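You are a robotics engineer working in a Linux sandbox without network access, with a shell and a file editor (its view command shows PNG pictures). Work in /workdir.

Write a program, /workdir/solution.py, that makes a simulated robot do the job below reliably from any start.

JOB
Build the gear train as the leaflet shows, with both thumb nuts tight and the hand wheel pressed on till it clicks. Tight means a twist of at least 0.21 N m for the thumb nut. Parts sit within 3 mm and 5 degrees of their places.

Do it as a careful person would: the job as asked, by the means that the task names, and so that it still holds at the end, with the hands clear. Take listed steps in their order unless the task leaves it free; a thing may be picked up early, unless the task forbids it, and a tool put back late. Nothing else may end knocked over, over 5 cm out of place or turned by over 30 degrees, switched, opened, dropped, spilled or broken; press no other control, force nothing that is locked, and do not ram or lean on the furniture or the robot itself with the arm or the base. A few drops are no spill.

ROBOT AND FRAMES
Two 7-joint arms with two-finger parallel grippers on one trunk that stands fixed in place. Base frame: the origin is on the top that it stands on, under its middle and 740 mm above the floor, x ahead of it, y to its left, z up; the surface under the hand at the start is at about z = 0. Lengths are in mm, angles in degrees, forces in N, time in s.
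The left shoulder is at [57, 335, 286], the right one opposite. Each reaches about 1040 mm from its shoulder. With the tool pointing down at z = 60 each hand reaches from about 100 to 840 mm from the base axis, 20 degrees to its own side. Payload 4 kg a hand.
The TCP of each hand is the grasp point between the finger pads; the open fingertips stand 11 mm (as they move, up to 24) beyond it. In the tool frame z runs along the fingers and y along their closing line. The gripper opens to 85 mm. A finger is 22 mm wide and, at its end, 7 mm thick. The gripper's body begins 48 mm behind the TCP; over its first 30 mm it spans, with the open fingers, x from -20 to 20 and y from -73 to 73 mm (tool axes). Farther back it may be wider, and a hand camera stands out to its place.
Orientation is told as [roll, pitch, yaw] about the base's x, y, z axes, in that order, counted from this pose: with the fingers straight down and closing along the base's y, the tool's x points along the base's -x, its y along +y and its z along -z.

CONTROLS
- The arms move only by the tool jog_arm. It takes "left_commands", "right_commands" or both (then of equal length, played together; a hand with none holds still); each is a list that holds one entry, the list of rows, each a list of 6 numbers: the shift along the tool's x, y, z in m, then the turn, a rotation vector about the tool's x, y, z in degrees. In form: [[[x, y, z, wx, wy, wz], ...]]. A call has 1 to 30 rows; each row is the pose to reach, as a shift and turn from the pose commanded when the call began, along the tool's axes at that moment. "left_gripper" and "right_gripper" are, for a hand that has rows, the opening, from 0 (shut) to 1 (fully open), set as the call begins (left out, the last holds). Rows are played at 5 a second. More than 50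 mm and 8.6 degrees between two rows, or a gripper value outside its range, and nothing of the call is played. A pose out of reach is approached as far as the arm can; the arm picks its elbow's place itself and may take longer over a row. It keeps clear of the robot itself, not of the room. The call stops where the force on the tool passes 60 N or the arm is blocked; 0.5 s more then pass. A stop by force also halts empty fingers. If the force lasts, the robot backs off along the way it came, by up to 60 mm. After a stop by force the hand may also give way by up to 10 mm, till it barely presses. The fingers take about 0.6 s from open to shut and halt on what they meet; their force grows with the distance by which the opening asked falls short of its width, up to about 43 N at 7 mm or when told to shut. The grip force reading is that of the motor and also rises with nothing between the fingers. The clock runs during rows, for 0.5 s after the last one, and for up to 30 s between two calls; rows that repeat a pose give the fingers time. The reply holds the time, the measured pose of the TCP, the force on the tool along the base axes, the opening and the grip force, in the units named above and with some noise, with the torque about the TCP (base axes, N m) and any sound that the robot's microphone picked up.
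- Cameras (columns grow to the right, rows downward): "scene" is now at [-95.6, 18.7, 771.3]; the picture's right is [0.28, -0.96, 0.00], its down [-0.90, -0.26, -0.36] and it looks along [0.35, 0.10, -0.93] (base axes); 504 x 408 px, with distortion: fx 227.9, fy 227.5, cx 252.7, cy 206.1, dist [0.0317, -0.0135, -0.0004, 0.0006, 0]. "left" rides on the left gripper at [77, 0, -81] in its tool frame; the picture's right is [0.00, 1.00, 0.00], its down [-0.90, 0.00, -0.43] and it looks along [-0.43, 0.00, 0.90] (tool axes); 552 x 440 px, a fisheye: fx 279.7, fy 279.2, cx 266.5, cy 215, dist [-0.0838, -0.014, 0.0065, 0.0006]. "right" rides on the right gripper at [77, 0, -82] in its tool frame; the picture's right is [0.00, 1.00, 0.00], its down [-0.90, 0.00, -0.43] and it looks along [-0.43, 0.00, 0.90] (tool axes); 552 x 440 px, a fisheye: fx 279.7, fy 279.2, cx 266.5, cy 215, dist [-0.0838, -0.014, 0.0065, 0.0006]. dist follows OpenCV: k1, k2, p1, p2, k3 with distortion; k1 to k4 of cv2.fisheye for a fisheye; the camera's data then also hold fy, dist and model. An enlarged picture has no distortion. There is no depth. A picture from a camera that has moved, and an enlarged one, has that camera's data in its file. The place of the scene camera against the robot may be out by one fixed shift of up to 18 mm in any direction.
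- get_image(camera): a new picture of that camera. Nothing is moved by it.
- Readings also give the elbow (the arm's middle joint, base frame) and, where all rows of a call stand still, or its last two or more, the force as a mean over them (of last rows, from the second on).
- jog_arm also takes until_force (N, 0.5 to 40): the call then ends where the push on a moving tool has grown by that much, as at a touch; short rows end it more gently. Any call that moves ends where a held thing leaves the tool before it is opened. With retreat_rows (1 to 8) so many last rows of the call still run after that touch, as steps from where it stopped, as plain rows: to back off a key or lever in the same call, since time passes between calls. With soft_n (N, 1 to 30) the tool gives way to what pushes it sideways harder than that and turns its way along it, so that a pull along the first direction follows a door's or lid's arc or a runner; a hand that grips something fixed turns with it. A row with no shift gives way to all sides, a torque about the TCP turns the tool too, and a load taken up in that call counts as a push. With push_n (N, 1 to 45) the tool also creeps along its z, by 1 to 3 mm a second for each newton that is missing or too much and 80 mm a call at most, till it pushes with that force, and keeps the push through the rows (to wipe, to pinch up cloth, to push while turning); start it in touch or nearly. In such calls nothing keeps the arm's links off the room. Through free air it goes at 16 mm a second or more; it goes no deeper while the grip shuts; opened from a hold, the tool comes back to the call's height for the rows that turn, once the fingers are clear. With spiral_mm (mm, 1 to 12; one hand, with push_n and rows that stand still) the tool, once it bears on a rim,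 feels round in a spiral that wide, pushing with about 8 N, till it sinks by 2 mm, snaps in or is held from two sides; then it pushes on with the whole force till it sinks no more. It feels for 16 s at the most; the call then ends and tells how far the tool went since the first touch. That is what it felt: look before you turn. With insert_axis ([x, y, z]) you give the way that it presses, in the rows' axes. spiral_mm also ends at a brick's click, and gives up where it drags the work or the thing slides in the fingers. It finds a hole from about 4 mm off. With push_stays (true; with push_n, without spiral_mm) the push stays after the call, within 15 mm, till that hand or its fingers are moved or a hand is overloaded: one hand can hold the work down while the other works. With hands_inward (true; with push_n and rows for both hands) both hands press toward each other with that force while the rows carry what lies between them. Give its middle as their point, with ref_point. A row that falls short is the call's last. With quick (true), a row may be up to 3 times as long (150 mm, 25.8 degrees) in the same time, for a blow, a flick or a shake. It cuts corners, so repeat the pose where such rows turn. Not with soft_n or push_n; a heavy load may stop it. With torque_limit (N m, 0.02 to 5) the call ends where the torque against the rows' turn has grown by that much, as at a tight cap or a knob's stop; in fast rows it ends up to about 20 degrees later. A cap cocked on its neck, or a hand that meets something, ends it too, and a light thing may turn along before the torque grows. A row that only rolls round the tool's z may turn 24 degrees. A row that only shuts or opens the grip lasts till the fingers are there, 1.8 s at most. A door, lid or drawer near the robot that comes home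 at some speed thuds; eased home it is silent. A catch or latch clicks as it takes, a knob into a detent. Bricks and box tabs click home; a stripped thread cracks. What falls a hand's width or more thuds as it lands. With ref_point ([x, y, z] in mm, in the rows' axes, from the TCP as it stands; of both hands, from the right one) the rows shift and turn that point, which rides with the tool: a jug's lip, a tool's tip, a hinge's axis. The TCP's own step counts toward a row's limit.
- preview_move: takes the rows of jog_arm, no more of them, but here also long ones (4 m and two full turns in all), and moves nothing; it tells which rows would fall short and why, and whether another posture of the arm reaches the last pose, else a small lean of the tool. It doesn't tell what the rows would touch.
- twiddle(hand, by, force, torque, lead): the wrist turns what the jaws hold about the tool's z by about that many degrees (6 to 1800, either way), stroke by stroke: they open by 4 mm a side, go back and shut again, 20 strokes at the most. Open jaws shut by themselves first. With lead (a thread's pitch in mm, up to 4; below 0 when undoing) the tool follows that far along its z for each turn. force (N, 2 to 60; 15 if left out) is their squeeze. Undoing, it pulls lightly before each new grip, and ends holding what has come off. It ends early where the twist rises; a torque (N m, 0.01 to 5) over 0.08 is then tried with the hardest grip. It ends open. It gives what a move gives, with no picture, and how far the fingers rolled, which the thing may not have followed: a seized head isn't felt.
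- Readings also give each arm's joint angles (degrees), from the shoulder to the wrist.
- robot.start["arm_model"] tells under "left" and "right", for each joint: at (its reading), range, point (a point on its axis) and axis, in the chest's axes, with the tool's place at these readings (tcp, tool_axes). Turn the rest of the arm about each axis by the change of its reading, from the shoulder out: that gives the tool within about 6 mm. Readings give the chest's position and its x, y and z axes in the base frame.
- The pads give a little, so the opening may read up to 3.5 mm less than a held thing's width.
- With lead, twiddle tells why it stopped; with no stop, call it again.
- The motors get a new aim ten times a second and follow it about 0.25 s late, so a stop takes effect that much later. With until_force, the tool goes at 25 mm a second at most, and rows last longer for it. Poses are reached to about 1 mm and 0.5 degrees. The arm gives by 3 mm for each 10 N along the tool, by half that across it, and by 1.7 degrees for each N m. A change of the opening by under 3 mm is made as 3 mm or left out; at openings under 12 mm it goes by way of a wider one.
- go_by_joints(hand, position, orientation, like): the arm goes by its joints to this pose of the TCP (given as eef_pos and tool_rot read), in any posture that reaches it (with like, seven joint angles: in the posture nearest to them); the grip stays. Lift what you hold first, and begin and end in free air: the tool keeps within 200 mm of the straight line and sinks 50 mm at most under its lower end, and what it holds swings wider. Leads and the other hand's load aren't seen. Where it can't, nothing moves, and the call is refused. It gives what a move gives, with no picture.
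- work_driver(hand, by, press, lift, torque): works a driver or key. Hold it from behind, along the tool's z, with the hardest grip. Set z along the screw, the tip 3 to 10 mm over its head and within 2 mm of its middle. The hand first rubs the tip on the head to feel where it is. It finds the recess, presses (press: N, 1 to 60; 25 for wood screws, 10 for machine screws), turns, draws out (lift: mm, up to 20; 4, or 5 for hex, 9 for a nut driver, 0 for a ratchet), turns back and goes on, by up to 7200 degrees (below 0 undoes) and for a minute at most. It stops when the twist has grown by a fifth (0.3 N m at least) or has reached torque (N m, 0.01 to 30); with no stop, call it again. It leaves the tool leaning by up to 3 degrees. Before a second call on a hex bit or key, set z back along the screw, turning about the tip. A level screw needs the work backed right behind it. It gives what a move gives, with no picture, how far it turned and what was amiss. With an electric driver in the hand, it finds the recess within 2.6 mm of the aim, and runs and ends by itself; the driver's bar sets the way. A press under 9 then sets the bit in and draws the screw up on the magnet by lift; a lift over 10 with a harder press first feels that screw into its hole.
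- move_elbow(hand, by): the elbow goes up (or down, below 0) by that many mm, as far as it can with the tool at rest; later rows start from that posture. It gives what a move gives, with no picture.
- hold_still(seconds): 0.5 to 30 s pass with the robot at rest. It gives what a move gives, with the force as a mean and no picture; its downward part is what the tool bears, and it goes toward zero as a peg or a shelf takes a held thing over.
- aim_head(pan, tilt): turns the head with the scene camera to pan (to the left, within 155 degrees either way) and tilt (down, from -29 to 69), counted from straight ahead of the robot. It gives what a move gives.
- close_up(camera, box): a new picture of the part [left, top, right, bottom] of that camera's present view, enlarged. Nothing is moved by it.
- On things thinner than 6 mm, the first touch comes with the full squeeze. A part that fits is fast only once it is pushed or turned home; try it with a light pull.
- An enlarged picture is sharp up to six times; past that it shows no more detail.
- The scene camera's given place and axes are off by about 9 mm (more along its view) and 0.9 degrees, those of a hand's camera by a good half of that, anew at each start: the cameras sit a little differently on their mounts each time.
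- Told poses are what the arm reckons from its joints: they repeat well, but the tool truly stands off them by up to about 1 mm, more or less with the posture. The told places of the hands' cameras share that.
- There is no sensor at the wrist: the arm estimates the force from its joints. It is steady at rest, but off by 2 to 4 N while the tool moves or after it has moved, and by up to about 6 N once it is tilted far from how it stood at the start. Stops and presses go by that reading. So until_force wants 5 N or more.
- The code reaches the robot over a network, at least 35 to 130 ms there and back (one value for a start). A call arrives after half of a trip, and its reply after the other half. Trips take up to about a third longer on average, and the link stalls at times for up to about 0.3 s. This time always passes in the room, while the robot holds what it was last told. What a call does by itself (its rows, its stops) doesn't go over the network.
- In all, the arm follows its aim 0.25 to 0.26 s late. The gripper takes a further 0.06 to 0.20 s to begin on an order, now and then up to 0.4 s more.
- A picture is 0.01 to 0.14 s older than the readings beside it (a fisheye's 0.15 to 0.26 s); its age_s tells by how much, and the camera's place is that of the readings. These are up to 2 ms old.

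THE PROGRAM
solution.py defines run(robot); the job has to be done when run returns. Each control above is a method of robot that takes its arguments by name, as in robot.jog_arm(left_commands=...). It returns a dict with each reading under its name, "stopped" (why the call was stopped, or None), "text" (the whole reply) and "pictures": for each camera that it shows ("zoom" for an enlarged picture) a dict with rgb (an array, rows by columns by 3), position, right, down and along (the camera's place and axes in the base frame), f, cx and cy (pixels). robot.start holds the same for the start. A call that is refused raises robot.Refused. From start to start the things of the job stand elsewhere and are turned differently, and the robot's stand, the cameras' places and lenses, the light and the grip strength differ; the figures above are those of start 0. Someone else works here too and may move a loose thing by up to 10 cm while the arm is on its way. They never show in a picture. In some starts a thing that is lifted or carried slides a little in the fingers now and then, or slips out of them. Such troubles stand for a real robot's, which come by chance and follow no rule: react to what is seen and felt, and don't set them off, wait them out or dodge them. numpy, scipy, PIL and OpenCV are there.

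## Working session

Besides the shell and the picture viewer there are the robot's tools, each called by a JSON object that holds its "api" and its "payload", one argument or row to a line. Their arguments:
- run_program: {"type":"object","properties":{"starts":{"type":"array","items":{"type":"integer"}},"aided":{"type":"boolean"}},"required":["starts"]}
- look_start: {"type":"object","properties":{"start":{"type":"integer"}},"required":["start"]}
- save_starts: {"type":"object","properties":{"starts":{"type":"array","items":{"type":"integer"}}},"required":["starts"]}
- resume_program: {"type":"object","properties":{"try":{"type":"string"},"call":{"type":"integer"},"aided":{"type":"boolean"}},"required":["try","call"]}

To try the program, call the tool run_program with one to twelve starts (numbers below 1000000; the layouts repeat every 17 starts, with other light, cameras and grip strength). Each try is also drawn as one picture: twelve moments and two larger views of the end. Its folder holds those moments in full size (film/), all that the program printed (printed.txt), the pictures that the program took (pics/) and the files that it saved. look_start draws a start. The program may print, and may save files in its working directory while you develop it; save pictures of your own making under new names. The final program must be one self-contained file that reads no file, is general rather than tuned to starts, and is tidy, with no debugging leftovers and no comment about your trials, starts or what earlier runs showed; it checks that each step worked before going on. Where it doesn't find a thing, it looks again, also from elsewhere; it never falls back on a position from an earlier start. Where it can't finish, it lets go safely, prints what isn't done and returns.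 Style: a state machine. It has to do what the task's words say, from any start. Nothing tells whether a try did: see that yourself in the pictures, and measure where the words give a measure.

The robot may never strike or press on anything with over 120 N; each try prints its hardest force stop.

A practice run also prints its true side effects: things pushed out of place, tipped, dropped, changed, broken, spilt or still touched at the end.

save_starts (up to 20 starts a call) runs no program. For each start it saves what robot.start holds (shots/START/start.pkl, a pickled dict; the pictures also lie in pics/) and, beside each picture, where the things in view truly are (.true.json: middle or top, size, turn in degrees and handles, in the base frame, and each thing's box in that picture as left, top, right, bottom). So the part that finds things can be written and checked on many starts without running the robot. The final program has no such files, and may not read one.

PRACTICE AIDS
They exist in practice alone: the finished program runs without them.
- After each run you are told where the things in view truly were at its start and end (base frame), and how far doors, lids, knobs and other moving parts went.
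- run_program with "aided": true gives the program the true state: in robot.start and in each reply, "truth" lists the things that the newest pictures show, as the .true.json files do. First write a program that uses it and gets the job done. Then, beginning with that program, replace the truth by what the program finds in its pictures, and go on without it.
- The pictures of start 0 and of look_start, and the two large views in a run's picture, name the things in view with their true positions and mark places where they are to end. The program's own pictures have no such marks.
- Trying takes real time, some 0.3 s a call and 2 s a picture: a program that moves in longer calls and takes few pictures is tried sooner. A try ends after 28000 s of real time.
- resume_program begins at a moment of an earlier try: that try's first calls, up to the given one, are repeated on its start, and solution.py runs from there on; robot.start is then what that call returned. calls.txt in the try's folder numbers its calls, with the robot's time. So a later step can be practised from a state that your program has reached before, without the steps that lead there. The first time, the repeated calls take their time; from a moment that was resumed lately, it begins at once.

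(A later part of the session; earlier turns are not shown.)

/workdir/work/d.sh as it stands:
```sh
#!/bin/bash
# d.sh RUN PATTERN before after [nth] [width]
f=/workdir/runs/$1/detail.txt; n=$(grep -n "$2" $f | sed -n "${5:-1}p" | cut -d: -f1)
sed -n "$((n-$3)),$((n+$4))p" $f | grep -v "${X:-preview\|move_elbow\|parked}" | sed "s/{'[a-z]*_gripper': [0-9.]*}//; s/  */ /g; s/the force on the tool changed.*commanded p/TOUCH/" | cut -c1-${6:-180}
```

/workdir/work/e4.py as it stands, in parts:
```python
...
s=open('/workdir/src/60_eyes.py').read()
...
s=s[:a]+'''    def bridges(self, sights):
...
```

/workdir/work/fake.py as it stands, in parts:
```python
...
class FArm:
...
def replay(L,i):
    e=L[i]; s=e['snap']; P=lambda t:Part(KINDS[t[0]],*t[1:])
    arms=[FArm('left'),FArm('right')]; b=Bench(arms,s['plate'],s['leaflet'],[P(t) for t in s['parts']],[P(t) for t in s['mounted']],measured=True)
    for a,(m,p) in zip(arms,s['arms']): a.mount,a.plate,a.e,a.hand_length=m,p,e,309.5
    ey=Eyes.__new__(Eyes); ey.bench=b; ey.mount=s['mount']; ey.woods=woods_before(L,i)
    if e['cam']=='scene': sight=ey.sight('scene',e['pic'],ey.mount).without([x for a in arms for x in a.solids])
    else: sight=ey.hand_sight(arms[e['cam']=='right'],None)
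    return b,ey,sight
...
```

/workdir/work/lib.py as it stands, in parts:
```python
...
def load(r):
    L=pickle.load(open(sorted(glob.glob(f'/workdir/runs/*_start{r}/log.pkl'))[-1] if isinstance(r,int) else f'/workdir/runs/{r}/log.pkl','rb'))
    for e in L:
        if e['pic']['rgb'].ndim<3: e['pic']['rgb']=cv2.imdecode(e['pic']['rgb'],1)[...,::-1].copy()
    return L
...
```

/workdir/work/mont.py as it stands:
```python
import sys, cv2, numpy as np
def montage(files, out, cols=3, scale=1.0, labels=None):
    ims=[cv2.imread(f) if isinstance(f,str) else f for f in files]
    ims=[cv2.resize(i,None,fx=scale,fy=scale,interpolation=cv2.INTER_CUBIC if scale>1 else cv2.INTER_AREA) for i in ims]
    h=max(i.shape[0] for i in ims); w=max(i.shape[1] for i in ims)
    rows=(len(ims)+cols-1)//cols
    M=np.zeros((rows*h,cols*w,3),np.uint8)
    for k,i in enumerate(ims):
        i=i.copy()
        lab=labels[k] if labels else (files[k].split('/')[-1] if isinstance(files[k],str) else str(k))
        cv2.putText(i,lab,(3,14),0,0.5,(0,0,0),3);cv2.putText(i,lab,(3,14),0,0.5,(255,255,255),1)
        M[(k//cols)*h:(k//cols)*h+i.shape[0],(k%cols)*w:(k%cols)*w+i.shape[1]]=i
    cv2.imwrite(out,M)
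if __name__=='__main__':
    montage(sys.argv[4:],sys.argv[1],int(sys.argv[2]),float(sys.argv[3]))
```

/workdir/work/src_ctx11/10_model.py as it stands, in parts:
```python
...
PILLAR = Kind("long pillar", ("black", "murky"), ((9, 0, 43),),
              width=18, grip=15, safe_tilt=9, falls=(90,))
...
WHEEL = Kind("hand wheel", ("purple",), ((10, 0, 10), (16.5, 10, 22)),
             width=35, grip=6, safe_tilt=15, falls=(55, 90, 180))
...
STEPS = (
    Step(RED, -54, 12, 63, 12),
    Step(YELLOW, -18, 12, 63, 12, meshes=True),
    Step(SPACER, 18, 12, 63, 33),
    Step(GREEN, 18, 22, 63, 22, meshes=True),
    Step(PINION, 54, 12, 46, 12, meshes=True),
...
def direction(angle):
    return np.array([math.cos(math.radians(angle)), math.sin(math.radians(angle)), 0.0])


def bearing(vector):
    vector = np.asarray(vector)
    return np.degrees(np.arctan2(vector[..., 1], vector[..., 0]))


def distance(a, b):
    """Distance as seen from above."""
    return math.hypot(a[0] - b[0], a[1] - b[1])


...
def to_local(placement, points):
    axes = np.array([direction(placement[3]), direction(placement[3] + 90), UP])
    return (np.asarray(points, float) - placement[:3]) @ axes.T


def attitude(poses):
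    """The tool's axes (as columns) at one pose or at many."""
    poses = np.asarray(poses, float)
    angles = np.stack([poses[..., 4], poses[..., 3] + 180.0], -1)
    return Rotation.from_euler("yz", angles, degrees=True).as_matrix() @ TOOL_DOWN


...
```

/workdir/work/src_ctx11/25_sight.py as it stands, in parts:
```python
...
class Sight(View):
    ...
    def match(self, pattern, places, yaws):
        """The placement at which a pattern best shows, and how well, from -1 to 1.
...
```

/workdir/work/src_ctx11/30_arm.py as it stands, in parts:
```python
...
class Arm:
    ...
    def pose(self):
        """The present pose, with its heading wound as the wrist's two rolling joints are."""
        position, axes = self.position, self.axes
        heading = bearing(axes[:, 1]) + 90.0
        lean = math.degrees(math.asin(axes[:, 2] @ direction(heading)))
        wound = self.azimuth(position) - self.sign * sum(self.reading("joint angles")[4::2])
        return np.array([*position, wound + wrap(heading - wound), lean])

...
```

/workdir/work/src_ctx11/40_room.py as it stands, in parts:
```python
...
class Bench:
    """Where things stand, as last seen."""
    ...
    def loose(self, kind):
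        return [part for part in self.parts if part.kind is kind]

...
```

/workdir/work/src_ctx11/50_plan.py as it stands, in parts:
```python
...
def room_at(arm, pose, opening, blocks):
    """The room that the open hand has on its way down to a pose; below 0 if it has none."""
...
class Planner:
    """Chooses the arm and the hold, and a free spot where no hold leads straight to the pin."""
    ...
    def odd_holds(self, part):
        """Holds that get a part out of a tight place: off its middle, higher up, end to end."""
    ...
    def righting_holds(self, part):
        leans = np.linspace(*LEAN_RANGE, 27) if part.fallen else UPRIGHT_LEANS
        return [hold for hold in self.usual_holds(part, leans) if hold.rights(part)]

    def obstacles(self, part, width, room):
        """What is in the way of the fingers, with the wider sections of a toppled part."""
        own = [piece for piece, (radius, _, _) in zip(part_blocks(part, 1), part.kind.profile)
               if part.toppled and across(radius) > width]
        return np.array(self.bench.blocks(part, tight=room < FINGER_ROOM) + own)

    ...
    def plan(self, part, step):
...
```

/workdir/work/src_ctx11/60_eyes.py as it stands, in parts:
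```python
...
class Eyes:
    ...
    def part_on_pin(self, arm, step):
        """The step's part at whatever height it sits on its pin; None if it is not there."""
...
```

```bash
cd /workdir; grep -n "SETBACK" runs/041_start273/detail.txt | cut -c1-160; work/d.sh 041_start273 "near the other arm" 30 8 1 200
```

```text
394:SETBACK the right arm was stopped in row 6 (right hand): the held thing left the tool
484:SETBACK it is not on its pin
675:SETBACK it is not on its pin
808:SETBACK no clear way for the right arm
819:SETBACK it did not reach the table
824:SETBACK the right arm was stopped in row 4 (left hand): the arm was blocked (arm near the other arm)
 pic 125 right
 607 1093.0 r [132.6 129.6 122.3 83.9 -23.9] w44.5/0 F[-0.2 -1.5 0.4] | [132.0, 122.0, 13.0] rel [ 37.3 0.6 103. ] tilt 90 z [0.0, 27.0]
 608 1096.3 r [132.8 129.4 71.6 83.9 -24. ] w44.5/0 F[-0.5 -1.7 2. ] {'until_force': 9.0} | [132.0, 122.0, 13.0] rel [17. 0.2 56.6] tilt 90 z [0.0, 27.0]
 pic 126 right
 part thumb nut [131.4 113.9 13. ] yaw 86 tilt 90 q 0.99 checked | err [-0.1 -0.7 0. ] tilt 90
GRASP thumb nut cpu 33
 611 1098.5 r [132.3 129.5 71.7 86. -23.9] w44.5/0 F[-0.5 -0.4 -0.4] | [132.0, 122.0, 13.0] rel [16.9 0.1 56.7] tilt 90 z [0.0, 27.0]
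 612 1103.6 r [132. 129.1 27.8 86. -23.9] w44.5/0 F[ 1.2 -1.4 2.4] {'until_force': 9.0} | [132.0, 122.0, 13.0] rel [-0.5 0.5 16.4] tilt 90 z [0.0, 27.0]
 613 1105.4 r [132. 129.2 27.9 86. -23.9] w28.1/52 F[ 1.1 -1.4 3.1] | [132.0, 122.0, 13.0] rel [-0.5 0.5 16.5] tilt 90 z [0.0, 27.0]
 614 1107.1 r [131.5 129.2 126. 86. -23.9] w28.1/52 F[ 0.5 0.3 -0.9] | [131.0, 122.0, 112.0] rel [-0.9 -0. 15.7] tilt 90 z [98.0, 125.0]
CARRY thumb nut cpu 33
SETBACK no clear way for the right arm
RECOVER thumb nut cpu 33
PUT_ASIDE thumb nut cpu 33
CARRY thumb nut cpu 34
 616 1112.3 r [144.4 154.5 123.8 65.8 -2.9] w28.1/52 F[ 0.6 -1.3 -0.4] | [144.0, 153.0, 108.0] rel [-0.7 0.2 15.9] tilt 69 z [93.0, 123.0]
 617 1113.8 r [155.8 179.4 120.6 45.6 18.1] w28.1/52 F[-1.7 -1.9 0.1] | [159.0, 182.0, 105.0] rel [-1. 0.5 16.1] tilt 48 z [90.0, 120.0]
 618 1116.9 r [168.6 203.4 118.3 25.2 38.9] w28.1/52 F[-1.1 -2.7 -0.5] | [178.0, 208.0, 105.0] rel [-0.2 -0.2 16.9] tilt 27 z [92.0, 118.0]
 619 1119.5 r [180.9 229.4 115.1 4.6 60.2] w28.1/51 F[ 1.6 -2.1 1.5] | [195.0, 230.0, 106.0] rel [-0.9 0.5 16.8] tilt 6 z [97.0, 115.0]
SET_DOWN thumb nut cpu 34
 620 1120.4 r [180.7 229.5 115.9 4.6 60.1] w28.1/52 F[ 0.7 -1.8 0.6] | [194.0, 230.0, 107.0] rel [-1.1 0.6 16. ] tilt 6 z [98.0, 116.0]
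 621 1122.8 r [181.6 229. 76.6 5.1 60.1] w0.0/41 F[ 0.3 -1.2 0.8] {'until_force': 9.0} stopped in row 11 (right hand): the held thi | [26.0, 167.0, 15.0] rel [-133.4 48. -108.4] tilt 69 z [-1.0, 32.0]
SETBACK it did not reach the table
RECOVER thumb nut cpu 34
 622 1123.9 r [181.3 229.1 128.1 5.1 60. ] w0.0/42 F[ 0.3 -0.9 0. ] | [370.0, 193.0, 74.0] rel [ 45.6 52.7 187. ] tilt 0 z [66.0, 81.0]
TAKE_STOCK thumb nut cpu 34
 623 1127.2 r [182.6 227.7 186.4 5.4 60.4] w85.1/0 F[ 1.6 -6.7 -1.4] stopped in row 4 (left hand): the arm was blocked (arm nea ['the left upper arm leant on something, up to 9 N', 'stops so far: 1'] 
SETBACK the right arm was stopped in row 4 (left hand): the arm was blocked (arm near the other arm)
RECOVER thumb nut cpu 34
TAKE_STOCK thumb nut cpu 34
 625 1133.3 r [426.3 -16.2 319.2 -15.2 45.9] w85.1/0 F[ 2.3 -1.8 1.1] ['the left upper arm leant on something, up to 6 N', 'stops so far: 1'] | [370.0, 193.0, 74.0] rel [-251.8 -187.5 92.1] tilt 0 z [
 626 1136.8 r [ 470.3 -451.6 318.6 -46. 24. ] w85.1/0 F[ 1.9 -1.2 -0.5] ['stops so far: 1'] | [370.0, 193.0, 74.0] rel [-586.7 -375.6 7.2] tilt 0 z [66.0, 81.0]
 627 1140.5 r [ 124.7 -694.9 320.3 -79.9 0.1] w85.1/0 F[ 1.6 -0.2 0.2] ['stops so far: 1'] | [18.0, 150.0, 8.0] rel [-851.1 -43.7 310.7] tilt 0 z [0.0, 15.0]
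```

```bash
cd /workdir; work/d.sh 041_start269 "INSPECT yellow" 48 3 2 200; grep -n "preview" runs/041_start273/detail.txt | sed -n 1,40p | cut -c1-220 | tail -22; grep -n "parked left" runs/041_start273/detail.txt | tail -2
```

```text
FIND yellow gear cpu 13
EXAMINE yellow gear cpu 13
 181 331.2 l [444.8 527.7 223.4 -19.3 -0.2] w85.2/0 F[ 0. -0.5 -0.4] | [506.0, 85.0, 23.0] rel [204.8 397.6 199.7] tilt 19 z [-6.0, 53.0]
 182 335.1 l [ 523.2 116.4 128.7 -118.7 0.3] w85.2/0 F[-0.8 1.2 -0.6] | [506.0, 85.0, 23.0] rel [ 35.2 0.2 105.9] tilt 19 z [-6.0, 53.0]
 pic 48 left
 185 339.8 l [476.1 102.2 127.7 -28.7 0. ] w85.2/0 F[ 1.3 -0.5 -1.1] | [506.0, 85.0, 23.0] rel [ 34.5 0.7 104.7] tilt 19 z [-6.0, 53.0]
 pic 49 left
 188 344.5 l [490.6 100.2 127.9 61.5 0.2] w85.2/0 F[-1.3 0.4 0. ] | [506.0, 85.0, 23.0] rel [ -6.4 21.2 104.8] tilt 19 z [-6.0, 53.0]
 pic 50 left
 part yellow gear [506.5 81.7 -0. ] yaw -0 tilt -0 q 0.93 checked | err [ 0.5 -3.3 -3. ] tilt 19
FIND yellow gear cpu 14
CHOOSE_GRASP yellow gear cpu 14
 191 350.9 l [491.6 411.9 320.7 80.1 0.1] w85.2/0 F[-0.8 -1.1 0.1] | [506.0, 85.0, 23.0] rel [-320.1 70.4 297.1] tilt 19 z [-6.0, 53.0]
 192 354.8 l [124.6 693.5 318.2 80. -0. ] w85.2/0 F[-0.2 0.6 -0.5] | [506.0, 85.0, 23.0] rel [-533. 480.2 296.9] tilt 19 z [-6.0, 53.0]
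 plan right [506.5 81.7 -0. ] [495.1 0. 22. 15. 16. 0. 0. ] 45 None
APPROACH yellow gear cpu 14
 196 362.7 r [ 576. -321. 322.5 61.2 0.1] w31.2/0 F[-0.4 -0.3 0.2] | [506.0, 85.0, 23.0] rel [ 321.5 -255.9 301. ] tilt 19 z [-6.0, 53.0]
 197 367.3 r [506.6 81. 127.9 135.2 -0.2] w31.2/0 F[0.3 0.9 0. ] | [506.0, 85.0, 23.0] rel [ 3.6 2.2 104.9] tilt 19 z [-6.0, 53.0]
 pic 51 right
 200 369.6 r [507.9 82.9 123. 135.2 -0.2] w31.2/0 F[ 0.8 -0.5 0.6] | [506.0, 85.0, 23.0] rel [ 3.2 -0. 100. ] tilt 19 z [-6.0, 53.0]
 201 373.0 r [507.6 83. 76.1 135.2 -0.2] w31.2/0 F[ 0.6 -0.5 0.3] {'until_force': 9.0} | [506.0, 85.0, 23.0] rel [ 2.7 0.2 53.1] tilt 19 z [-6.0, 53.0]
 pic 52 right
 part yellow gear [508.2 82. 0. ] yaw -0 tilt 0 q 0.93 checked | err [ 2.2 -3. -3. ] tilt 19
GRASP yellow gear cpu 15
 204 375.3 r [508.1 82.1 76.1 134.7 0.2] w31.2/0 F[-0.1 -0.7 0.6] | [506.0, 85.0, 23.0] rel [ 3.4 0.7 53.1] tilt 19 z [-6.0, 53.0]
 205 376.2 r [508.2 82.1 76.3 134.7 0.2] w31.2/0 F[-0.2 -0.7 0.5] | [506.0, 85.0, 23.0] rel [ 3.4 0.7 53.3] tilt 19 z [-6.0, 53.0]
 206 377.2 r [508.2 82. 76.4 135.2 0.2] w31.2/0 F[ 1.1 -0.7 0.3] | [506.0, 85.0, 23.0] rel [ 3.5 0.1 53.4] tilt 19 z [-6.0, 53.0]
 207 379.6 r [508.3 82.3 48.1 135.2 0.2] w31.6/0 F[ 0.5 -0.2 4.3] {'until_force': 9.0} | [505.0, 84.0, 23.0] rel [ 3.5 -1.4 25.1] tilt 18 z [-7.0, 53.0]
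 208 381.4 r [508.3 81.6 46.5 135.2 0.1] w14.0/43 F[-0.6 0.4 0.7] | [501.0, 89.0, 21.0] rel [10.3 -0.1 25.5] tilt 0 z [1.0, 41.0]
 209 383.1 r [507.9 82. 144.6 135.2 0.1] w14.0/43 F[ 0.2 0.4 -0.8] | [501.0, 89.0, 120.0] rel [ 9.8 0.2 24.6] tilt 0 z [99.0, 140.0]
CARRY yellow gear cpu 15
 210 386.6 r [313. 136. 143.8 45.1 0.1] w14.0/43 F[ 0.5 -0.8 0.2] | [320.0, 143.0, 119.0] rel [ 9.9 -0.1 24.8] tilt 0 z [99.0, 139.0]
ALIGN yellow gear cpu 15
 211 387.6 r [313.6 136. 116.8 45.1 -0. ] w14.0/42 F[2.1 0.3 0.2] | [320.0, 143.0, 92.0] rel [ 9.5 -0.4 24.8] tilt 0 z [72.0, 112.0]
SEAT yellow gear cpu 15
 212 389.2 r [314. 136. 108. 45.1 -0. ] w14.0/43 F[1. 0.2 0.5] {'until_force': 9.0} row 5 (right hand): TOUCH | [321.0, 143.0, 83.0] rel [ 9.9 0.1 25. ] tilt 1 z [62.0, 103.0]
 213 398.5 r [319.4 139.9 97.5 44.7 1.8] w14.0/43 F[ 0.3 -0.4 1.5] {'push_n': 10.0, 'spiral_mm': 3} stopped in row 5 (right hand): it sank and bears again, or is hel ['the right tool went since the fi
 214 399.7 r [320.1 140.8 97.6 44.7 1.9] w14.0/42 F[ 1.5 0. -0.3] {'until_force': 9.0} row 3 (right hand): TOUCH | [327.0, 148.0, 73.0] rel [ 9.1 -0.1 24.9] tilt 0 z [53.0, 93.0]
 215 416.9 r [317.4 139. 96.6 48.6 3.2] w14.0/42 F[8.3 5.1 6.2] {'push_n': 10.0, 'spiral_mm': 5} ['the right tool went since the first touch: [-2.8, -1.9, -0.8]'] | [324.0, 147.0, 73.0] rel [ 9. -0.2 
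 216 418.0 r [317.5 139.2 96.6 48.7 3.1] w14.0/43 F[1.2 0. 1.2] {'until_force': 9.0} row 3 (right hand): TOUCH | [324.0, 147.0, 73.0] rel [ 8.9 -0.1 24.1] tilt 0 z [53.0, 93.0]
 217 435.2 r [322.1 141.3 96.5 50.5 3. ] w14.0/43 F[-7.3 -1. 8.8] {'push_n': 10.0, 'spiral_mm': 8} ['the right tool went since the first touch: [4.5, 2.0, -0.1]'] | [328.0, 150.0, 73.0] rel [ 9.2 -0.7
LEAVE yellow gear cpu 15
 218 437.4 r [322. 141.1 96.5 50.5 3. ] w28.8/0 F[-0.4 0.1 -0.8] | [328.0, 150.0, 73.0] rel [ 9.4 -0.8 24. ] tilt 0 z [53.0, 93.0]
 219 438.4 r [326.9 139.1 123.8 50.5 3.1] w28.8/0 F[ 1.1 -1.1 1.6] | [328.0, 150.0, 73.0] rel [ 6.3 -6.4 51.2] tilt 0 z [53.0, 93.0]
INSPECT yellow gear cpu 15
 pic 53 right
FIND short spacer cpu 15
CHOOSE_GRASP short spacer cpu 15
806:     preview right hand would fall short: row 4 (row 4: the arm would meet the robot's body; short by 3.0 mm and 3.0 degrees; another posture of the arm reaches the last pose)
807:     preview right hand would fall short: row 4 (row 4: the arm would meet the robot's body; short by 3.0 mm and 3.0 degrees; another posture of the arm reaches the last pose)
828:     preview right hand would fall short: row 1 (row 1: the arm would meet the other arm; short by 132.0 mm and 0.0 degrees; another posture of the arm reaches the last pose)
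682:   parked left [-33.9  11.1  56.8  96.2  -9.7  77.6  12.1]
942:   parked left [-51.7   9.   33.8  95.7  -5.1  76.8   6.4]
```

```bash
cd /workdir; cat work/t_insp.py; cat work/t_set.py | head -60; cat work/t_case.py; cat work/t_why.py; cat work/fake.py
```

```text
from fake import *
from multiprocessing import Pool
def one(r):
    L=load(r); out=[]
    if not L or 'snap' not in L[0]: return []
    for i,e in enumerate(L):
        if e['state']!='inspect': continue
        b,ey,s=replay(L,i); st=STEPS[e['step']]; arm=b.arms[e['cam']=='right']
        p=ey.part_on_pin(arm,st); pin=to_base(arm.plate,(st.station,0,0))
        T=[t for t in e['truth'] or [] if t['name']==st.kind.name and distance(t['centre'],pin)<5]
        tz=T[0]['centre'][2]-st.kind.height/2 if T else None
        sh=None
        out.append((r,i,st.kind.name,None if p is None else p.foot[2]-st.seat,None if tz is None else tz-st.seat,p and p.quality,sh))
    return out
if __name__=='__main__':
    runs=[f.split('/')[-2] for pat in sys.argv[1:] for f in sorted(glob.glob(f'/workdir/runs/{pat}*/log.pkl'))]
    with Pool(4) as p: R=sum(p.map(one,runs),[])
    for k in KINDS:
        g=[x for x in R if x[2]==k and x[3] is not None and x[4] is not None]
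        e=np.array([x[3]-x[4] for x in g]); q=np.array([x[5] if x[6] is None else x[6] for x in g])
        print(k,len(g),'err',np.percentile(e,[0,10,50,90,100]),'q',np.percentile(q,[0,10,50,100]))
    for x in R:
        if (x[3] is None)!=(x[4] is None) or x[3] is not None and abs(x[3]-x[4])>3: print(x)
from fake import *
from multiprocessing import Pool
def one(r):
    try: L=load(r)
    except Exception: return []
    out=[]
    if not L or 'snap' not in L[0]: return []
    for i,e in enumerate(L):
        if e['state']!='inspect' or not e['truth'] or r[:3] in('030','031','032'): continue
        st=STEPS[e['step']]
        if st.kind in SHADES: continue
        b,ey,s=replay(L,i); arm=b.arms[e['cam']=='right']
        pin=to_base(arm.plate,(st.station,0,0))
        T=[t for t in e['truth'] if t['name']==st.kind.name and distance(t['centre'],pin)<5]
        p=ey.part_on_pin(arm,st)
        out.append(dict(r=r,i=i,step=e['step'],tz=T[0]['centre'][2]-st.kind.height/2-st.seat if T else None,z=p and p.foot[2]-st.seat,q=p and p.quality,
            pic=dict(e['pic'],rgb=cv2.imencode('.jpg',e['pic']['rgb'],[1,98])[1]) if e['step']<5 else None,read=e['read'],cam=e['cam'],mount=arm.mount,plate=arm.plate,wood=ey.woods[e['cam']]))
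    return out
if __name__=='__main__':
    runs=[f.split('/')[-2] for f in sorted(glob.glob('/workdir/runs/*/log.pkl'))]
    with Pool(2) as p: R=sum(p.map(one,runs),[])
    pickle.dump(R,open('insp_set.pkl','wb'))
    for k in (0,1,3,4,7,8,9,10):
        g=[x for x in R if x['step']==k and x['z'] is not None and x['tz'] is not None]
        e=np.sort([x['z']-x['tz'] for x in g]); q=np.sort([x['q'] for x in g])
        print(STEPS[k].kind.name,len(g),'err',e[:3],e.mean().round(1),e.std().round(1),e[-3:],'q',q[:3], 'missed',sum(x['step']==k and x['z'] is None and x['tz'] is not None for x in R))
from fake import *
import re
def last_pic(r,pat,nth=0):
    f=sorted(glob.glob(f'/workdir/runs/*_start{r}/detail.txt'))[-1]; pic=None; out=[]; part=None
    for l in open(f):
        m=re.match(r'\s+pic (\d+)',l)
        if m: pic=int(m[1])
        if l.startswith('   part'): part=l.strip()
        if pat in l: out.append((pic,part))
    return out[nth]
if __name__=='__main__':
    ims=[];labs=[]
    for a in sys.argv[1:]:
        r,pat=a.split(':'); r=int(r); i,part=last_pic(r,pat); L=load(r); print(r,i,part)
        for j in (i-2,i-1,i):
            im=L[j]['pic']['rgb'][...,::-1]; k=300/max(im.shape); o=np.zeros((300,300,3),np.uint8); s=cv2.resize(im,None,fx=k,fy=k,interpolation=cv2.INTER_AREA); o[:s.shape[0],:s.shape[1]]=s[:300,:300]; ims.append(o); labs.append(f'{r} {j} {L[j]["state"]}')
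    montage(ims,'/workdir/work/m.png',6,1,labs)
from fake import *
FArm.reaches=lambda s,w:True; FArm.raise_elbow=lambda s:None; FArm.parked=True
FArm.pose=property(lambda s:np.array([*(s.shoulder+370*direction(80*s.sign))[:2],320,80*s.sign,0.]))
Bench.give_way_to=lambda s,a:None; Bench.is_table=lambda s,p:p[0]>-100
for r,i,kind in (('025_start154',32,PINION),('024_start146',46,PINION)):
    L=load(r); b,ey,_=replay(L,i); p=b.loose(kind)[0]; P=Planner(b); step=[s for s in STEPS if s.kind is kind][0]
    print(r,p.foot,p.tilt,p.bottom,'leaf',to_local(b.leaflet,[p.foot,p.place((0,0,64))]),'leaf err',b.leaflet-tleaf(L))
    for name,holds in (('right',P.righting_holds(p)),('odd',P.odd_holds(p))):
        for arm in b.arms:
            rooms=[room_at(arm,h.pose(arm,p),h.opening,P.obstacles(p,h.width,h.room)) for h in holds]
            if not rooms: print('  none',name); continue
            k=np.argmax(rooms); print('  ',name,arm.side,round(rooms[k],1),sum(np.array(rooms)>0),np.array(list(vars(holds[k]).values())))
    try: print(P.plan(p,step).hold)
    except Setback as e: print(e)
from lib import *
import time
class FArm:
    def __init__(s,side): s.side=side; s.sign=1 if side=='left' else -1; s.mount=np.zeros(6); s.plate=None; s.shoulder=np.array([57,335*s.sign,286.]); s.e=None
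    def reading(s,n): return s.e['read'][f'{s.side}_{n}']
    position=Arm.position; axes=Arm.axes; opening=Arm.opening
    def picture(s,points): return s.e['pic']
class FLink:
    def __init__(s,L):
        s.L=L; s.queue=[]
        class R: pass
        s.robot=R(); s.robot.start={'pictures':{c:[e for e in L if e['cam']==c and e['tag'] in('survey','cal')][0]['pic'] for c in('scene','left','right')}}
    def __call__(s,control,**k):
        if control=='get_image': return {'pictures':{'scene':s.L[0]['pic']}}
        if control=='close_up': return {'pictures':{'zoom':s.queue.pop(0)['pic']}}
def setup(r,cache=True):
    L=load(r); arms=[FArm('left'),FArm('right')]; b=Bench(arms); link=FLink(L); ey=Eyes(link,b)
    tag=lambda t:[e for e in L if e['tag']==t]
    f=f'/workdir/work/cache_{r}.pkl'
    def hs(e):
        a=arms[e['cam']=='right']; a.e=e; return ey.hand_sight(a,None)
    if cache and os.path.exists(f):
        arms[0].mount,arms[0].plate,arms[1].mount,arms[1].plate,ey.mount,b.plate,b.leaflet=pickle.load(open(f,'rb')); ey.whole=View(L[0]['pic'],ey.mount)
        return L,b,ey,link,hs
    link.queue=tag('plate')+tag('leaflet'); ey.survey(0); b.first=(b.plate.copy(),b.leaflet.copy())
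    for a in arms: ey.calibrate(a,[hs(e) for e in tag('cal') if e['cam']==a.side])
    link.queue=tag('plate')+tag('leaflet'); ey.anchor((arms[0].plate+arms[1].plate)/2)
    pickle.dump((arms[0].mount,arms[0].plate,arms[1].mount,arms[1].plate,ey.mount,b.plate,b.leaflet),open(f,'wb'))
    return L,b,ey,link,hs
def compare(parts,truth):
    out=[]; T=tparts(truth); used=set()
    for t in T:
        c=[p for p in parts if p.kind is t.kind and distance(p.foot,t.foot)<30]
        if not c: out.append('MISS '+t.kind.name+str(t.foot)); continue
        p=min(c,key=lambda p:distance(p.foot,t.foot)); used.add(id(p))
        out.append(f"{t.kind.name[:3] if t.kind is not PINION else 'pin'} {distance(p.foot,t.foot):.0f}/{p.quality*100:.0f}"+(f'T{p.tilt:.0f}' if p.tilt>1 else ''))
    out+=[f'FALSE {p.kind.name}{p.foot.round(0)} {p.quality:.2f} T{p.tilt:.0f}' for p in parts if id(p) not in used]
    return ' '.join(out)
def crop(s,own,kind,centre,parts=(),half=45,size=200):
    p=s.project(centre); k=size/(2*half*s.scale(centre))
    M=np.array([[k,0,size/2-k*p[0]],[0,k,size/2-k*p[1]]]); W=lambda im,fl=cv2.INTER_CUBIC:cv2.warpAffine(im,M,(size,size),flags=fl)
    im=W(s.rgb[...,::-1].copy()); lk=W(np.float32(own.likeness(kind.colours)),cv2.INTER_LINEAR); hid=W(np.uint8(own.hidden),cv2.INTER_NEAREST)>0
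    im[hid]=im[hid]*.6+np.array([90,0,90])
    cv2.drawContours(im,cv2.findContours(np.uint8(lk>0),cv2.RETR_LIST,cv2.CHAIN_APPROX_NONE)[0],-1,(255,255,0),1)
    for part,c in parts:
        for so in part.solids: cv2.polylines(im,[cv2.convexHull(np.int32(np.round(s.project(so)@M[:,:2].T+M[:,2])))],True,c,1)
    return im
def woods_before(L,i):
    if 'w' not in L[0]:
        w={}
        for e in L:
            c=e['cam']
            if c not in w: w[c]=wood_colour(e['pic']['rgb'])
            e['w']=dict(w); w[c]=wood_colour(e['pic']['rgb'],w[c])
    return dict(L[i]['w'])
def replay(L,i):
    e=L[i]; s=e['snap']; P=lambda t:Part(KINDS[t[0]],*t[1:])
    arms=[FArm('left'),FArm('right')]; b=Bench(arms,s['plate'],s['leaflet'],[P(t) for t in s['parts']],[P(t) for t in s['mounted']],measured=True)
    for a,(m,p) in zip(arms,s['arms']): a.mount,a.plate,a.e,a.hand_length=m,p,e,309.5
    ey=Eyes.__new__(Eyes); ey.bench=b; ey.mount=s['mount']; ey.woods=woods_before(L,i)
    if e['cam']=='scene': sight=ey.sight('scene',e['pic'],ey.mount).without([x for a in arms for x in a.solids])
    else: sight=ey.hand_sight(arms[e['cam']=='right'],None)
    return b,ey,sight
for _n in 'solids pose azimuth wound wrist_turn in_range swing'.split(): setattr(FArm,_n,Arm.__dict__[_n])
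```

```bash
cd /workdir; X=parked work/d.sh 041_start264 "no arm can take" 24 2 1 200; echo ------; X=parked work/d.sh 041_start272 "no arm can take" 14 2 1 200
```

```text
 move_elbow [ 67.3 22.1 -18.1 106. 8.6 53.3 -8.5] 
 438 867.8 l [ 95.5 -93.5 180.2 -10.9 -0.1] w85.1/0 F[-0.9 1.5 -1.8] | [235.0, -201.0, 22.0] rel [157.6 78.1 158.5] tilt 142 z [-2.0, 46.0]
 pic 96 left
 441 871.8 l [311.8 -70.6 180.2 -58. -0.4] w85.1/0 F[-2.1 -1.3 -1.3] | [235.0, -201.0, 22.0] rel [ 71. 134.5 157.5] tilt 142 z [-2.0, 46.0]
 pic 97 left
 444 876.3 l [ 295.9 -107.7 179.9 12.3 0. ] w85.1/0 F[-2.4 2. -2.8] | [235.0, -201.0, 22.0] rel [-79.4 77.6 158.2] tilt 142 z [-2.0, 46.0]
 pic 98 left
 447 881.5 l [ 157.8 -233.3 179.6 -83.8 -0.1] w85.1/0 F[-2.3 -0.6 -1.6] | [235.0, -201.0, 22.0] rel [-23.5 -80. 157.8] tilt 142 z [-2.0, 46.0]
 pic 99 left
 450 886.3 l [ 186.2 -291.6 180. -13.6 0.1] w85.1/0 F[-3.4 1.2 -0.5] | [235.0, -201.0, 22.0] rel [ 25.9 -99.5 158. ] tilt 142 z [-2.0, 46.0]
 pic 100 left
 part long pillar [ 215.3 -204.4 9. ] yaw 33 tilt 90 q 0.77 | err [ -1.7 8.3 -13. ] tilt 142
FIND long pillar cpu 44
EXAMINE long pillar cpu 44
 453 892.6 l [ 266.9 -136.6 128.1 -161.5 0.1] w85.1/0 F[-3.7 -1.5 -0.7] | [235.0, -201.0, 22.0] rel [ 50.5 -50.6 106.4] tilt 142 z [-2.0, 46.0]
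 pic 101 left
 move_elbow [ 54.5 39. -18.9 87.9 14.2 55.5 84.3] 
 457 898.9 l [ 222.6 -159.7 128. -71.4 -0.1] w85.1/0 F[-1. -0.2 -0.6] | [235.0, -201.0, 22.0] rel [ 43.3 1.2 105.9] tilt 142 z [-2.0, 46.0]
 pic 102 left
 460 903.5 l [ 199.4 -203.8 127.4 18.3 0.2] w85.1/0 F[-1.1 0.5 0.4] | [235.0, -201.0, 22.0] rel [ 34.3 8.7 105.5] tilt 142 z [-2.0, 46.0]
 pic 103 left
 part long pillar [ 222.1 -199. 6.9] yaw 358 tilt 44 q 0.93 checked | err [1.9 1.5 0.5] tilt 142
FIND long pillar cpu 44
CHOOSE_GRASP long pillar cpu 44
SETBACK no arm can take the long pillar
RECOVER long pillar cpu 45
TAKE_STOCK long pillar cpu 45
------
FIND hand wheel cpu 73
EXAMINE hand wheel cpu 73
 move_elbow [-41.5 9.9 46.4 95.9 -7.3 77.2 9.1] 
 1217 2150.1 r [ 407.7 -241.4 320.8 -39.5 0.1] w85.0/0 F[-0.1 0.4 -0.2] | [139.0, 12.0, 19.0] rel [-369. -24.6 301.2] tilt 59 z [-7.0, 46.0]
 1218 2154.2 r [151.4 19.1 128.2 -13.4 0. ] w85.0/0 F[-0.8 -0.6 0.9] | [139.0, 12.0, 19.0] rel [-10.4 9.6 109.2] tilt 59 z [-7.0, 46.0]
 pic 294 right
 1221 2158.9 r [178.1 -22.9 127.8 76.7 0.1] w85.0/0 F[-0.7 0.1 0.4] | [139.0, 12.0, 19.0] rel [ 24.8 -45.9 108.9] tilt 59 z [-7.0, 46.0]
 pic 295 right
 move_elbow [ 71.6 18.5 3.7 123.3 -2.1 38.1 10.2] 
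 1225 2165.9 r [174.6 3.7 127.9 166.8 0.2] w85.0/0 F[-0.7 0.5 0.6] | [139.0, 12.0, 19.0] rel [ 36.2 0.3 109. ] tilt 59 z [-7.0, 46.0]
 pic 296 right
 part hand wheel [130.1 15.8 16.1] yaw 336 tilt 62 q 0.99 checked | err [ 0. -0.2 2.2] tilt 59
FIND hand wheel cpu 74
CHOOSE_GRASP hand wheel cpu 74
SETBACK no arm can take the hand wheel
RECOVER hand wheel cpu 75
TAKE_STOCK hand wheel cpu 75
```

```bash
cd /workdir/work; cat > t_why2.py <<'E'
from fake import *
FArm.reaches=lambda s,w:True; FArm.raise_elbow=lambda s:None; FArm.parked=True
FArm.pose=property(lambda s:np.array([*(s.shoulder+370*direction(80*s.sign))[:2],320,80*s.sign,0.]))
Bench.give_way_to=lambda s,a:None; Bench.is_table=lambda s,p:p[0]>-100
for r,i,kind in (('041_start264',104,PILLAR),('041_start272',297,WHEEL)):
    L=load(r); b,ey,_=replay(L,i); P=Planner(b); step=STEPS[L[i]['step']]
    for p in b.loose(kind):
      print(r,p.foot,p.yaw,p.tilt,p.bottom,'local',to_local(b.plate,p.foot),b.plate)
      for name,holds in (('right',P.righting_holds(p)),('odd',P.odd_holds(p))):
        for arm in b.arms:
            rooms=[room_at(arm,h.pose(arm,p),h.opening,P.obstacles(p,h.width,h.room)) for h in holds]
            if not rooms: print('  none',name); continue
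            k=np.argmax(rooms); print('  ',name,arm.side,round(rooms[k],1),sum(np.array(rooms)>0),np.array(list(vars(holds[k]).values())))
      try: pl=P.plan(p,step); print(pl.arm.side,pl.hold,pl.spot,pl.goal_heading)
      except Setback as e: print(e)
L=load('041_start269'); b,ey,s=replay(L,53); p=ey.part_on_pin(b.arms[1],STEPS[1]); print(p.foot,p.quality)
R=pickle.load(open('insp_set.pkl','rb'))
for k in (0,1,3,4,7,8,9,10):
    g=[x for x in R if x['step']==k and x['z'] is not None]
    print(STEPS[k].kind.name,len(g),'on pin q',np.sort([x['q'] for x in g if x['tz'] is not None])[:4].round(2).tolist(),'not on pin',[(x['r'],x['i'],round(x['q'],2),round(x['z'])) for x in g if x['tz'] is None])
E
python3 t_why2.py; cd ..; X=parked work/d.sh 041_start272 "no arm can take" 14 2 1 200 | grep -c preview; grep -n "plan \|SETBACK\|DROP" runs/041_start272/detail.txt | tail -12 | cut -c1-170
```

```text
041_start264 [ 222.12 -199.      6.89] 357.96179901791663 43.60965905602201 0.6836020983809918 local [183.05 173.75   6.89] [229.59  53.28   0.   224.8 ]
   right left -21.6 0 [357.96  24.    21.5   19.16  16.     0.     0.  ]
   right right -24.8 0 [537.96   8.    21.5   19.16  16.     0.     0.  ]
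   odd left -3.5 0 [357.96  36.    -3.    19.16   7.     0.     3.  ]
   odd right -15.1 0 [537.96  18.    -3.    19.16   7.     0.     3.  ]
no arm can take the long pillar
041_start272 [130.13  15.79  16.1 ] 336.1515651280338 62.412955154142445 6.1056260361877595 local [146.3    6.33  16.1 ] [229.29 123.55   0.   224.9 ]
   right left -11.8 0 [336.15 -32.    16.    35.96  16.     0.     0.  ]
   right right -11.8 0 [336.15 -32.    16.    35.96  16.     0.     0.  ]
   odd left -2.5 0 [516.15  36.    25.    35.96   7.     0.     0.  ]
   odd right -2.5 0 [516.15  36.    25.    35.96   7.     0.     0.  ]
no arm can take the hand wheel
[313.45 136.14  16.95] 0.66793477290182
red gear 83 on pin q [0.83, 0.84, 0.84, 0.84] not on pin []
yellow gear 82 on pin q [0.84, 0.84, 0.84, 0.84] not on pin []
green gear 72 on pin q [0.91, 0.91, 0.91, 0.91] not on pin []
blue pinion 70 on pin q [0.84, 0.87, 0.87, 0.88] not on pin []
bearing bridge 56 on pin q [0.9, 0.94, 0.96, 0.97] not on pin []
thumb nut 55 on pin q [0.86, 0.88, 0.89, 0.9] not on pin [('024_start137', 157, np.float64(0.81), -1), ('024_start137', 166, np.float64(0.87), -2), ('024_start137', 175, np.float64(0.95), -3)]
thumb nut 49 on pin q [0.84, 0.85, 0.85, 0.85] not on pin []
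hand wheel 55 on pin q [0.9, 0.92, 0.93, 0.94] not on pin [('039_start244', 197, np.float64(0.88), -15), ('039_start244', 206, np.float64(0.73), -20), ('039_start244', 215, np.float64(0.85), -20)]
0
1572:  plan left [420. 316.   0.] [359.9   0.    2.5  28.   16.    0.    0. ] -135 None
1609:  plan left [218.5 -77.2  -0. ] [299.9   0.    6.   35.   16.    0.    0. ] -135 None
1626:DROP
1630:SETBACK it is not on its pin
1658:SETBACK no arm can take the hand wheel
1675:SETBACK no arm can take the hand wheel
1687:SETBACK no arm can take the hand wheel
1699:SETBACK no arm can take the hand wheel
1711:SETBACK no arm can take the hand wheel
1723:SETBACK no arm can take the hand wheel
1735:SETBACK no arm can take the hand wheel
1747:SETBACK no arm can take the hand wheel
```

```bash
cd /workdir/work; cat > t_az.py <<'E'
from lib import *
import re,collections
R=[]
for f in sorted(glob.glob('/workdir/runs/0[2-4]*/detail.txt')):
    best=None; st=''
    for l in open(f):
        if l[0].isupper(): st=l.strip()[:28]
        m=re.match(r'\s+\d+ [\d.]+ ([lr]) \[([^\]]*)\]',l)
        if not m: continue
        p=np.array(m[2].split(),float)
        if len(p)!=5: continue
        sg=1 if m[1]=='l' else -1
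        w=p[:3]-309.5*attitude(p)[:,2]
        az=-sg*bearing(w-np.array([57,335*sg,0]))
        d=distance(w,(57,-335*sg))
        if best is None or az>best[0]: best=(round(float(az)),f.split('/')[-2],st,p.round().tolist(),w.round().tolist(),round(d))
        if 'leant' in l: print('LEANT',f.split('/')[-2],st,p,w,re.findall(r"'(the [^']*leant[^']*)'",l))
    if best: R.append(best)
for r in sorted(R)[::-1][:16]: print(r)
print(len(R))
E
python3 t_az.py | cut -c1-200
```

```text
LEANT 036_start240 SET_DOWN red gear cpu 11 [ 297.6  275.8  120.9 -140.   -44.5] [131.42 136.36 341.65] ['the right upper arm leant on something, up to 11 N']
LEANT 036_start240 CARRY red gear cpu 12 [381.7 258.4 133.6 -71.7 -43.9] [449.09  54.65 356.61] ['the right upper arm leant on something, up to 67 N']
LEANT 041_start273 TAKE_STOCK thumb nut cpu 34 [182.6 227.7 186.4   5.4  60.4] [-85.31 202.37 339.28] ['the left upper arm leant on something, up to 9 N']
LEANT 041_start273 TAKE_STOCK thumb nut cpu 34 [426.3 -16.2 319.2 -15.2  45.9] [211.82  42.07 534.59] ['the left upper arm leant on something, up to 6 N']
(139, '024_start136', 'CARRY long pillar cpu 23', [83.0, 163.0, 117.0, 6.0, 55.0], [-169.0, 138.0, 296.0], 524)
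(120, '033_start195', 'APPROACH hand wheel cpu 20', [-73.0, -103.0, 128.0, -208.0, -20.0], [-167.0, -54.0, 419.0], 359)
(118, '039_start243', 'CARRY red gear cpu 16', [73.0, -166.0, 122.0, -5.0, 60.0], [-194.0, -143.0, 277.0], 316)
(116, '039_start250', 'SEARCH short spacer cpu 43', [-143.0, -79.0, 181.0, -37.0, -0.0], [-143.0, -79.0, 491.0], 324)
(116, '039_start248', 'SEARCH short spacer cpu 53', [-144.0, -80.0, 179.0, -37.0, 0.0], [-144.0, -79.0, 489.0], 326)
(116, '039_start245', 'SEARCH short spacer cpu 45', [-143.0, -77.0, 180.0, -37.0, 0.0], [-143.0, -76.0, 489.0], 327)
(116, '036_start232', 'SEARCH short spacer cpu 52', [-142.0, -78.0, 179.0, -37.0, 0.0], [-142.0, -78.0, 489.0], 325)
(116, '036_start227', 'SEARCH short spacer cpu 39', [-143.0, -79.0, 180.0, -37.0, 0.0], [-143.0, -79.0, 490.0], 325)
(116, '035_start222', 'SEARCH bearing bridge cpu 14', [-144.0, -79.0, 179.0, -37.0, 0.0], [-144.0, -78.0, 489.0], 326)
(116, '035_start221', 'SEARCH bearing bridge cpu 15', [-144.0, -79.0, 180.0, -37.0, 0.0], [-144.0, -79.0, 490.0], 326)
(116, '035_start218', 'SEARCH bearing bridge cpu 25', [-144.0, -79.0, 180.0, -37.0, 0.0], [-144.0, -79.0, 489.0], 326)
(115, '041_start272', 'CARRY long pillar cpu 42', [63.0, 150.0, 129.0, -15.0, 60.0], [-196.0, 219.0, 283.0], 279)
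(114, '025_start151', 'SET_DOWN thumb nut cpu 26', [118.0, -170.0, 126.0, -15.0, 60.0], [-139.0, -101.0, 283.0], 305)
(113, '039_start249', 'SEARCH hand wheel cpu 32', [-130.0, -111.0, 180.0, -37.0, -0.0], [-129.0, -111.0, 490.0], 291)
(112, '041_start266', 'APPROACH yellow gear cpu 11', [12.0, 257.0, 127.0, 214.0, -36.0], [-139.0, 156.0, 378.0], 265)
(112, '039_start242', 'SET_DOWN long pillar cpu 38', [91.0, -135.0, 125.0, 15.0, 58.0], [-162.0, -205.0, 289.0], 255)
108
```

```bash
cd /workdir; ls runs/041_start273 | head -20; sed -n '620,628p' runs/041_start273/calls.txt | cut -c1-260; X=zzz work/d.sh 041_start273 "near the other arm" 3 8 1 330; python3 - <<'E'
import sys; sys.path.insert(0,'work')
from lib import *
L=load('041_start273')
for i in (126,127,128): print(i,L[i]['state'],{k:v for k,v in L[i]['read'].items() if 'joint' in k or 'elbow' in k})
E
```

```text
calls.txt
detail.txt
film
film.png
log.pkl
pics
printed.txt
solution.py
620 927.0 s close_up
621 928.1 s jog_arm
622 931.2 s jog_arm
623 932.9 s jog_arm
624 934.7 s jog_arm
625 936.6 s move_elbow
626 936.7 s preview_move
627 939.2 s jog_arm
628 941.8 s jog_arm
 622 1123.9 r [181.3 229.1 128.1 5.1 60. ] w0.0/42 F[ 0.3 -0.9 0. ] | [370.0, 193.0, 74.0] rel [ 45.6 52.7 187. ] tilt 0 z [66.0, 81.0]
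TAKE_STOCK thumb nut cpu 34
 623 1127.2 r [182.6 227.7 186.4 5.4 60.4] w85.1/0 F[ 1.6 -6.7 -1.4] stopped in row 4 (left hand): the arm was blocked (arm nea ['the left upper arm leant on something, up to 9 N', 'stops so far: 1'] | [370.0, 193.0, 74.0] rel [ -7.3 52.1 214.9] tilt 0 z [66.0, 81.0]
SETBACK the right arm was stopped in row 4 (left hand): the arm was blocked (arm near the other arm)
RECOVER thumb nut cpu 34
TAKE_STOCK thumb nut cpu 34
 move_elbow [ 97.7 51.2 -13.2 82.6 69.1 83.7 -135.7] ['the left upper arm leant on something, up to 5 N']
 preview right hand would fall short: row 1 (row 1: the arm would meet the other arm; short by 132.0 mm and 0.0 degrees; another posture of the arm reaches the last pose)
 625 1133.3 r [426.3 -16.2 319.2 -15.2 45.9] w85.1/0 F[ 2.3 -1.8 1.1] ['the left upper arm leant on something, up to 6 N', 'stops so far: 1'] | [370.0, 193.0, 74.0] rel [-251.8 -187.5 92.1] tilt 0 z [66.0, 81.0]
 626 1136.8 r [ 470.3 -451.6 318.6 -46. 24. ] w85.1/0 F[ 1.9 -1.2 -0.5] ['stops so far: 1'] | [370.0, 193.0, 74.0] rel [-586.7 -375.6 7.2] tilt 0 z [66.0, 81.0]
 627 1140.5 r [ 124.7 -694.9 320.3 -79.9 0.1] w85.1/0 F[ 1.6 -0.2 0.2] ['stops so far: 1'] | [18.0, 150.0, 8.0] rel [-851.1 -43.7 310.7] tilt 0 z [0.0, 15.0]
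 move_elbow [-39.6 10.4 48.8 95.7 -7.9 77.4 9.8] 
126 approach {'left_joint angles': [-33.9, 11.1, 56.7, 96.2, -9.7, 77.6, 12.0], 'left_elbow': [127.1, 384.9, 697.9], 'right_joint angles': [86.5, 53.1, 9.9, 73.1, -6.1, 78.3, 7.7], 'right_elbow': [86.0, 6.1, 538.1]}
127 take_stock {'left_joint angles': [-33.9, 11.1, 56.6, 96.2, -9.7, 77.6, 12.0], 'left_elbow': [127.1, 384.9, 697.9], 'right_joint angles': [-39.6, 10.4, 48.8, 95.7, -7.9, 77.4, 9.8], 'right_elbow': [116.9, -386.9, 699.0]}
128 take_stock {'left_joint angles': [-33.9, 11.1, 56.6, 96.2, -9.7, 77.6, 12.0], 'left_elbow': [127.1, 384.9, 697.9], 'right_joint angles': [-39.6, 10.4, 48.8, 95.7, -7.9, 77.4, 9.8], 'right_elbow': [116.9, -386.9, 699.0]}
```

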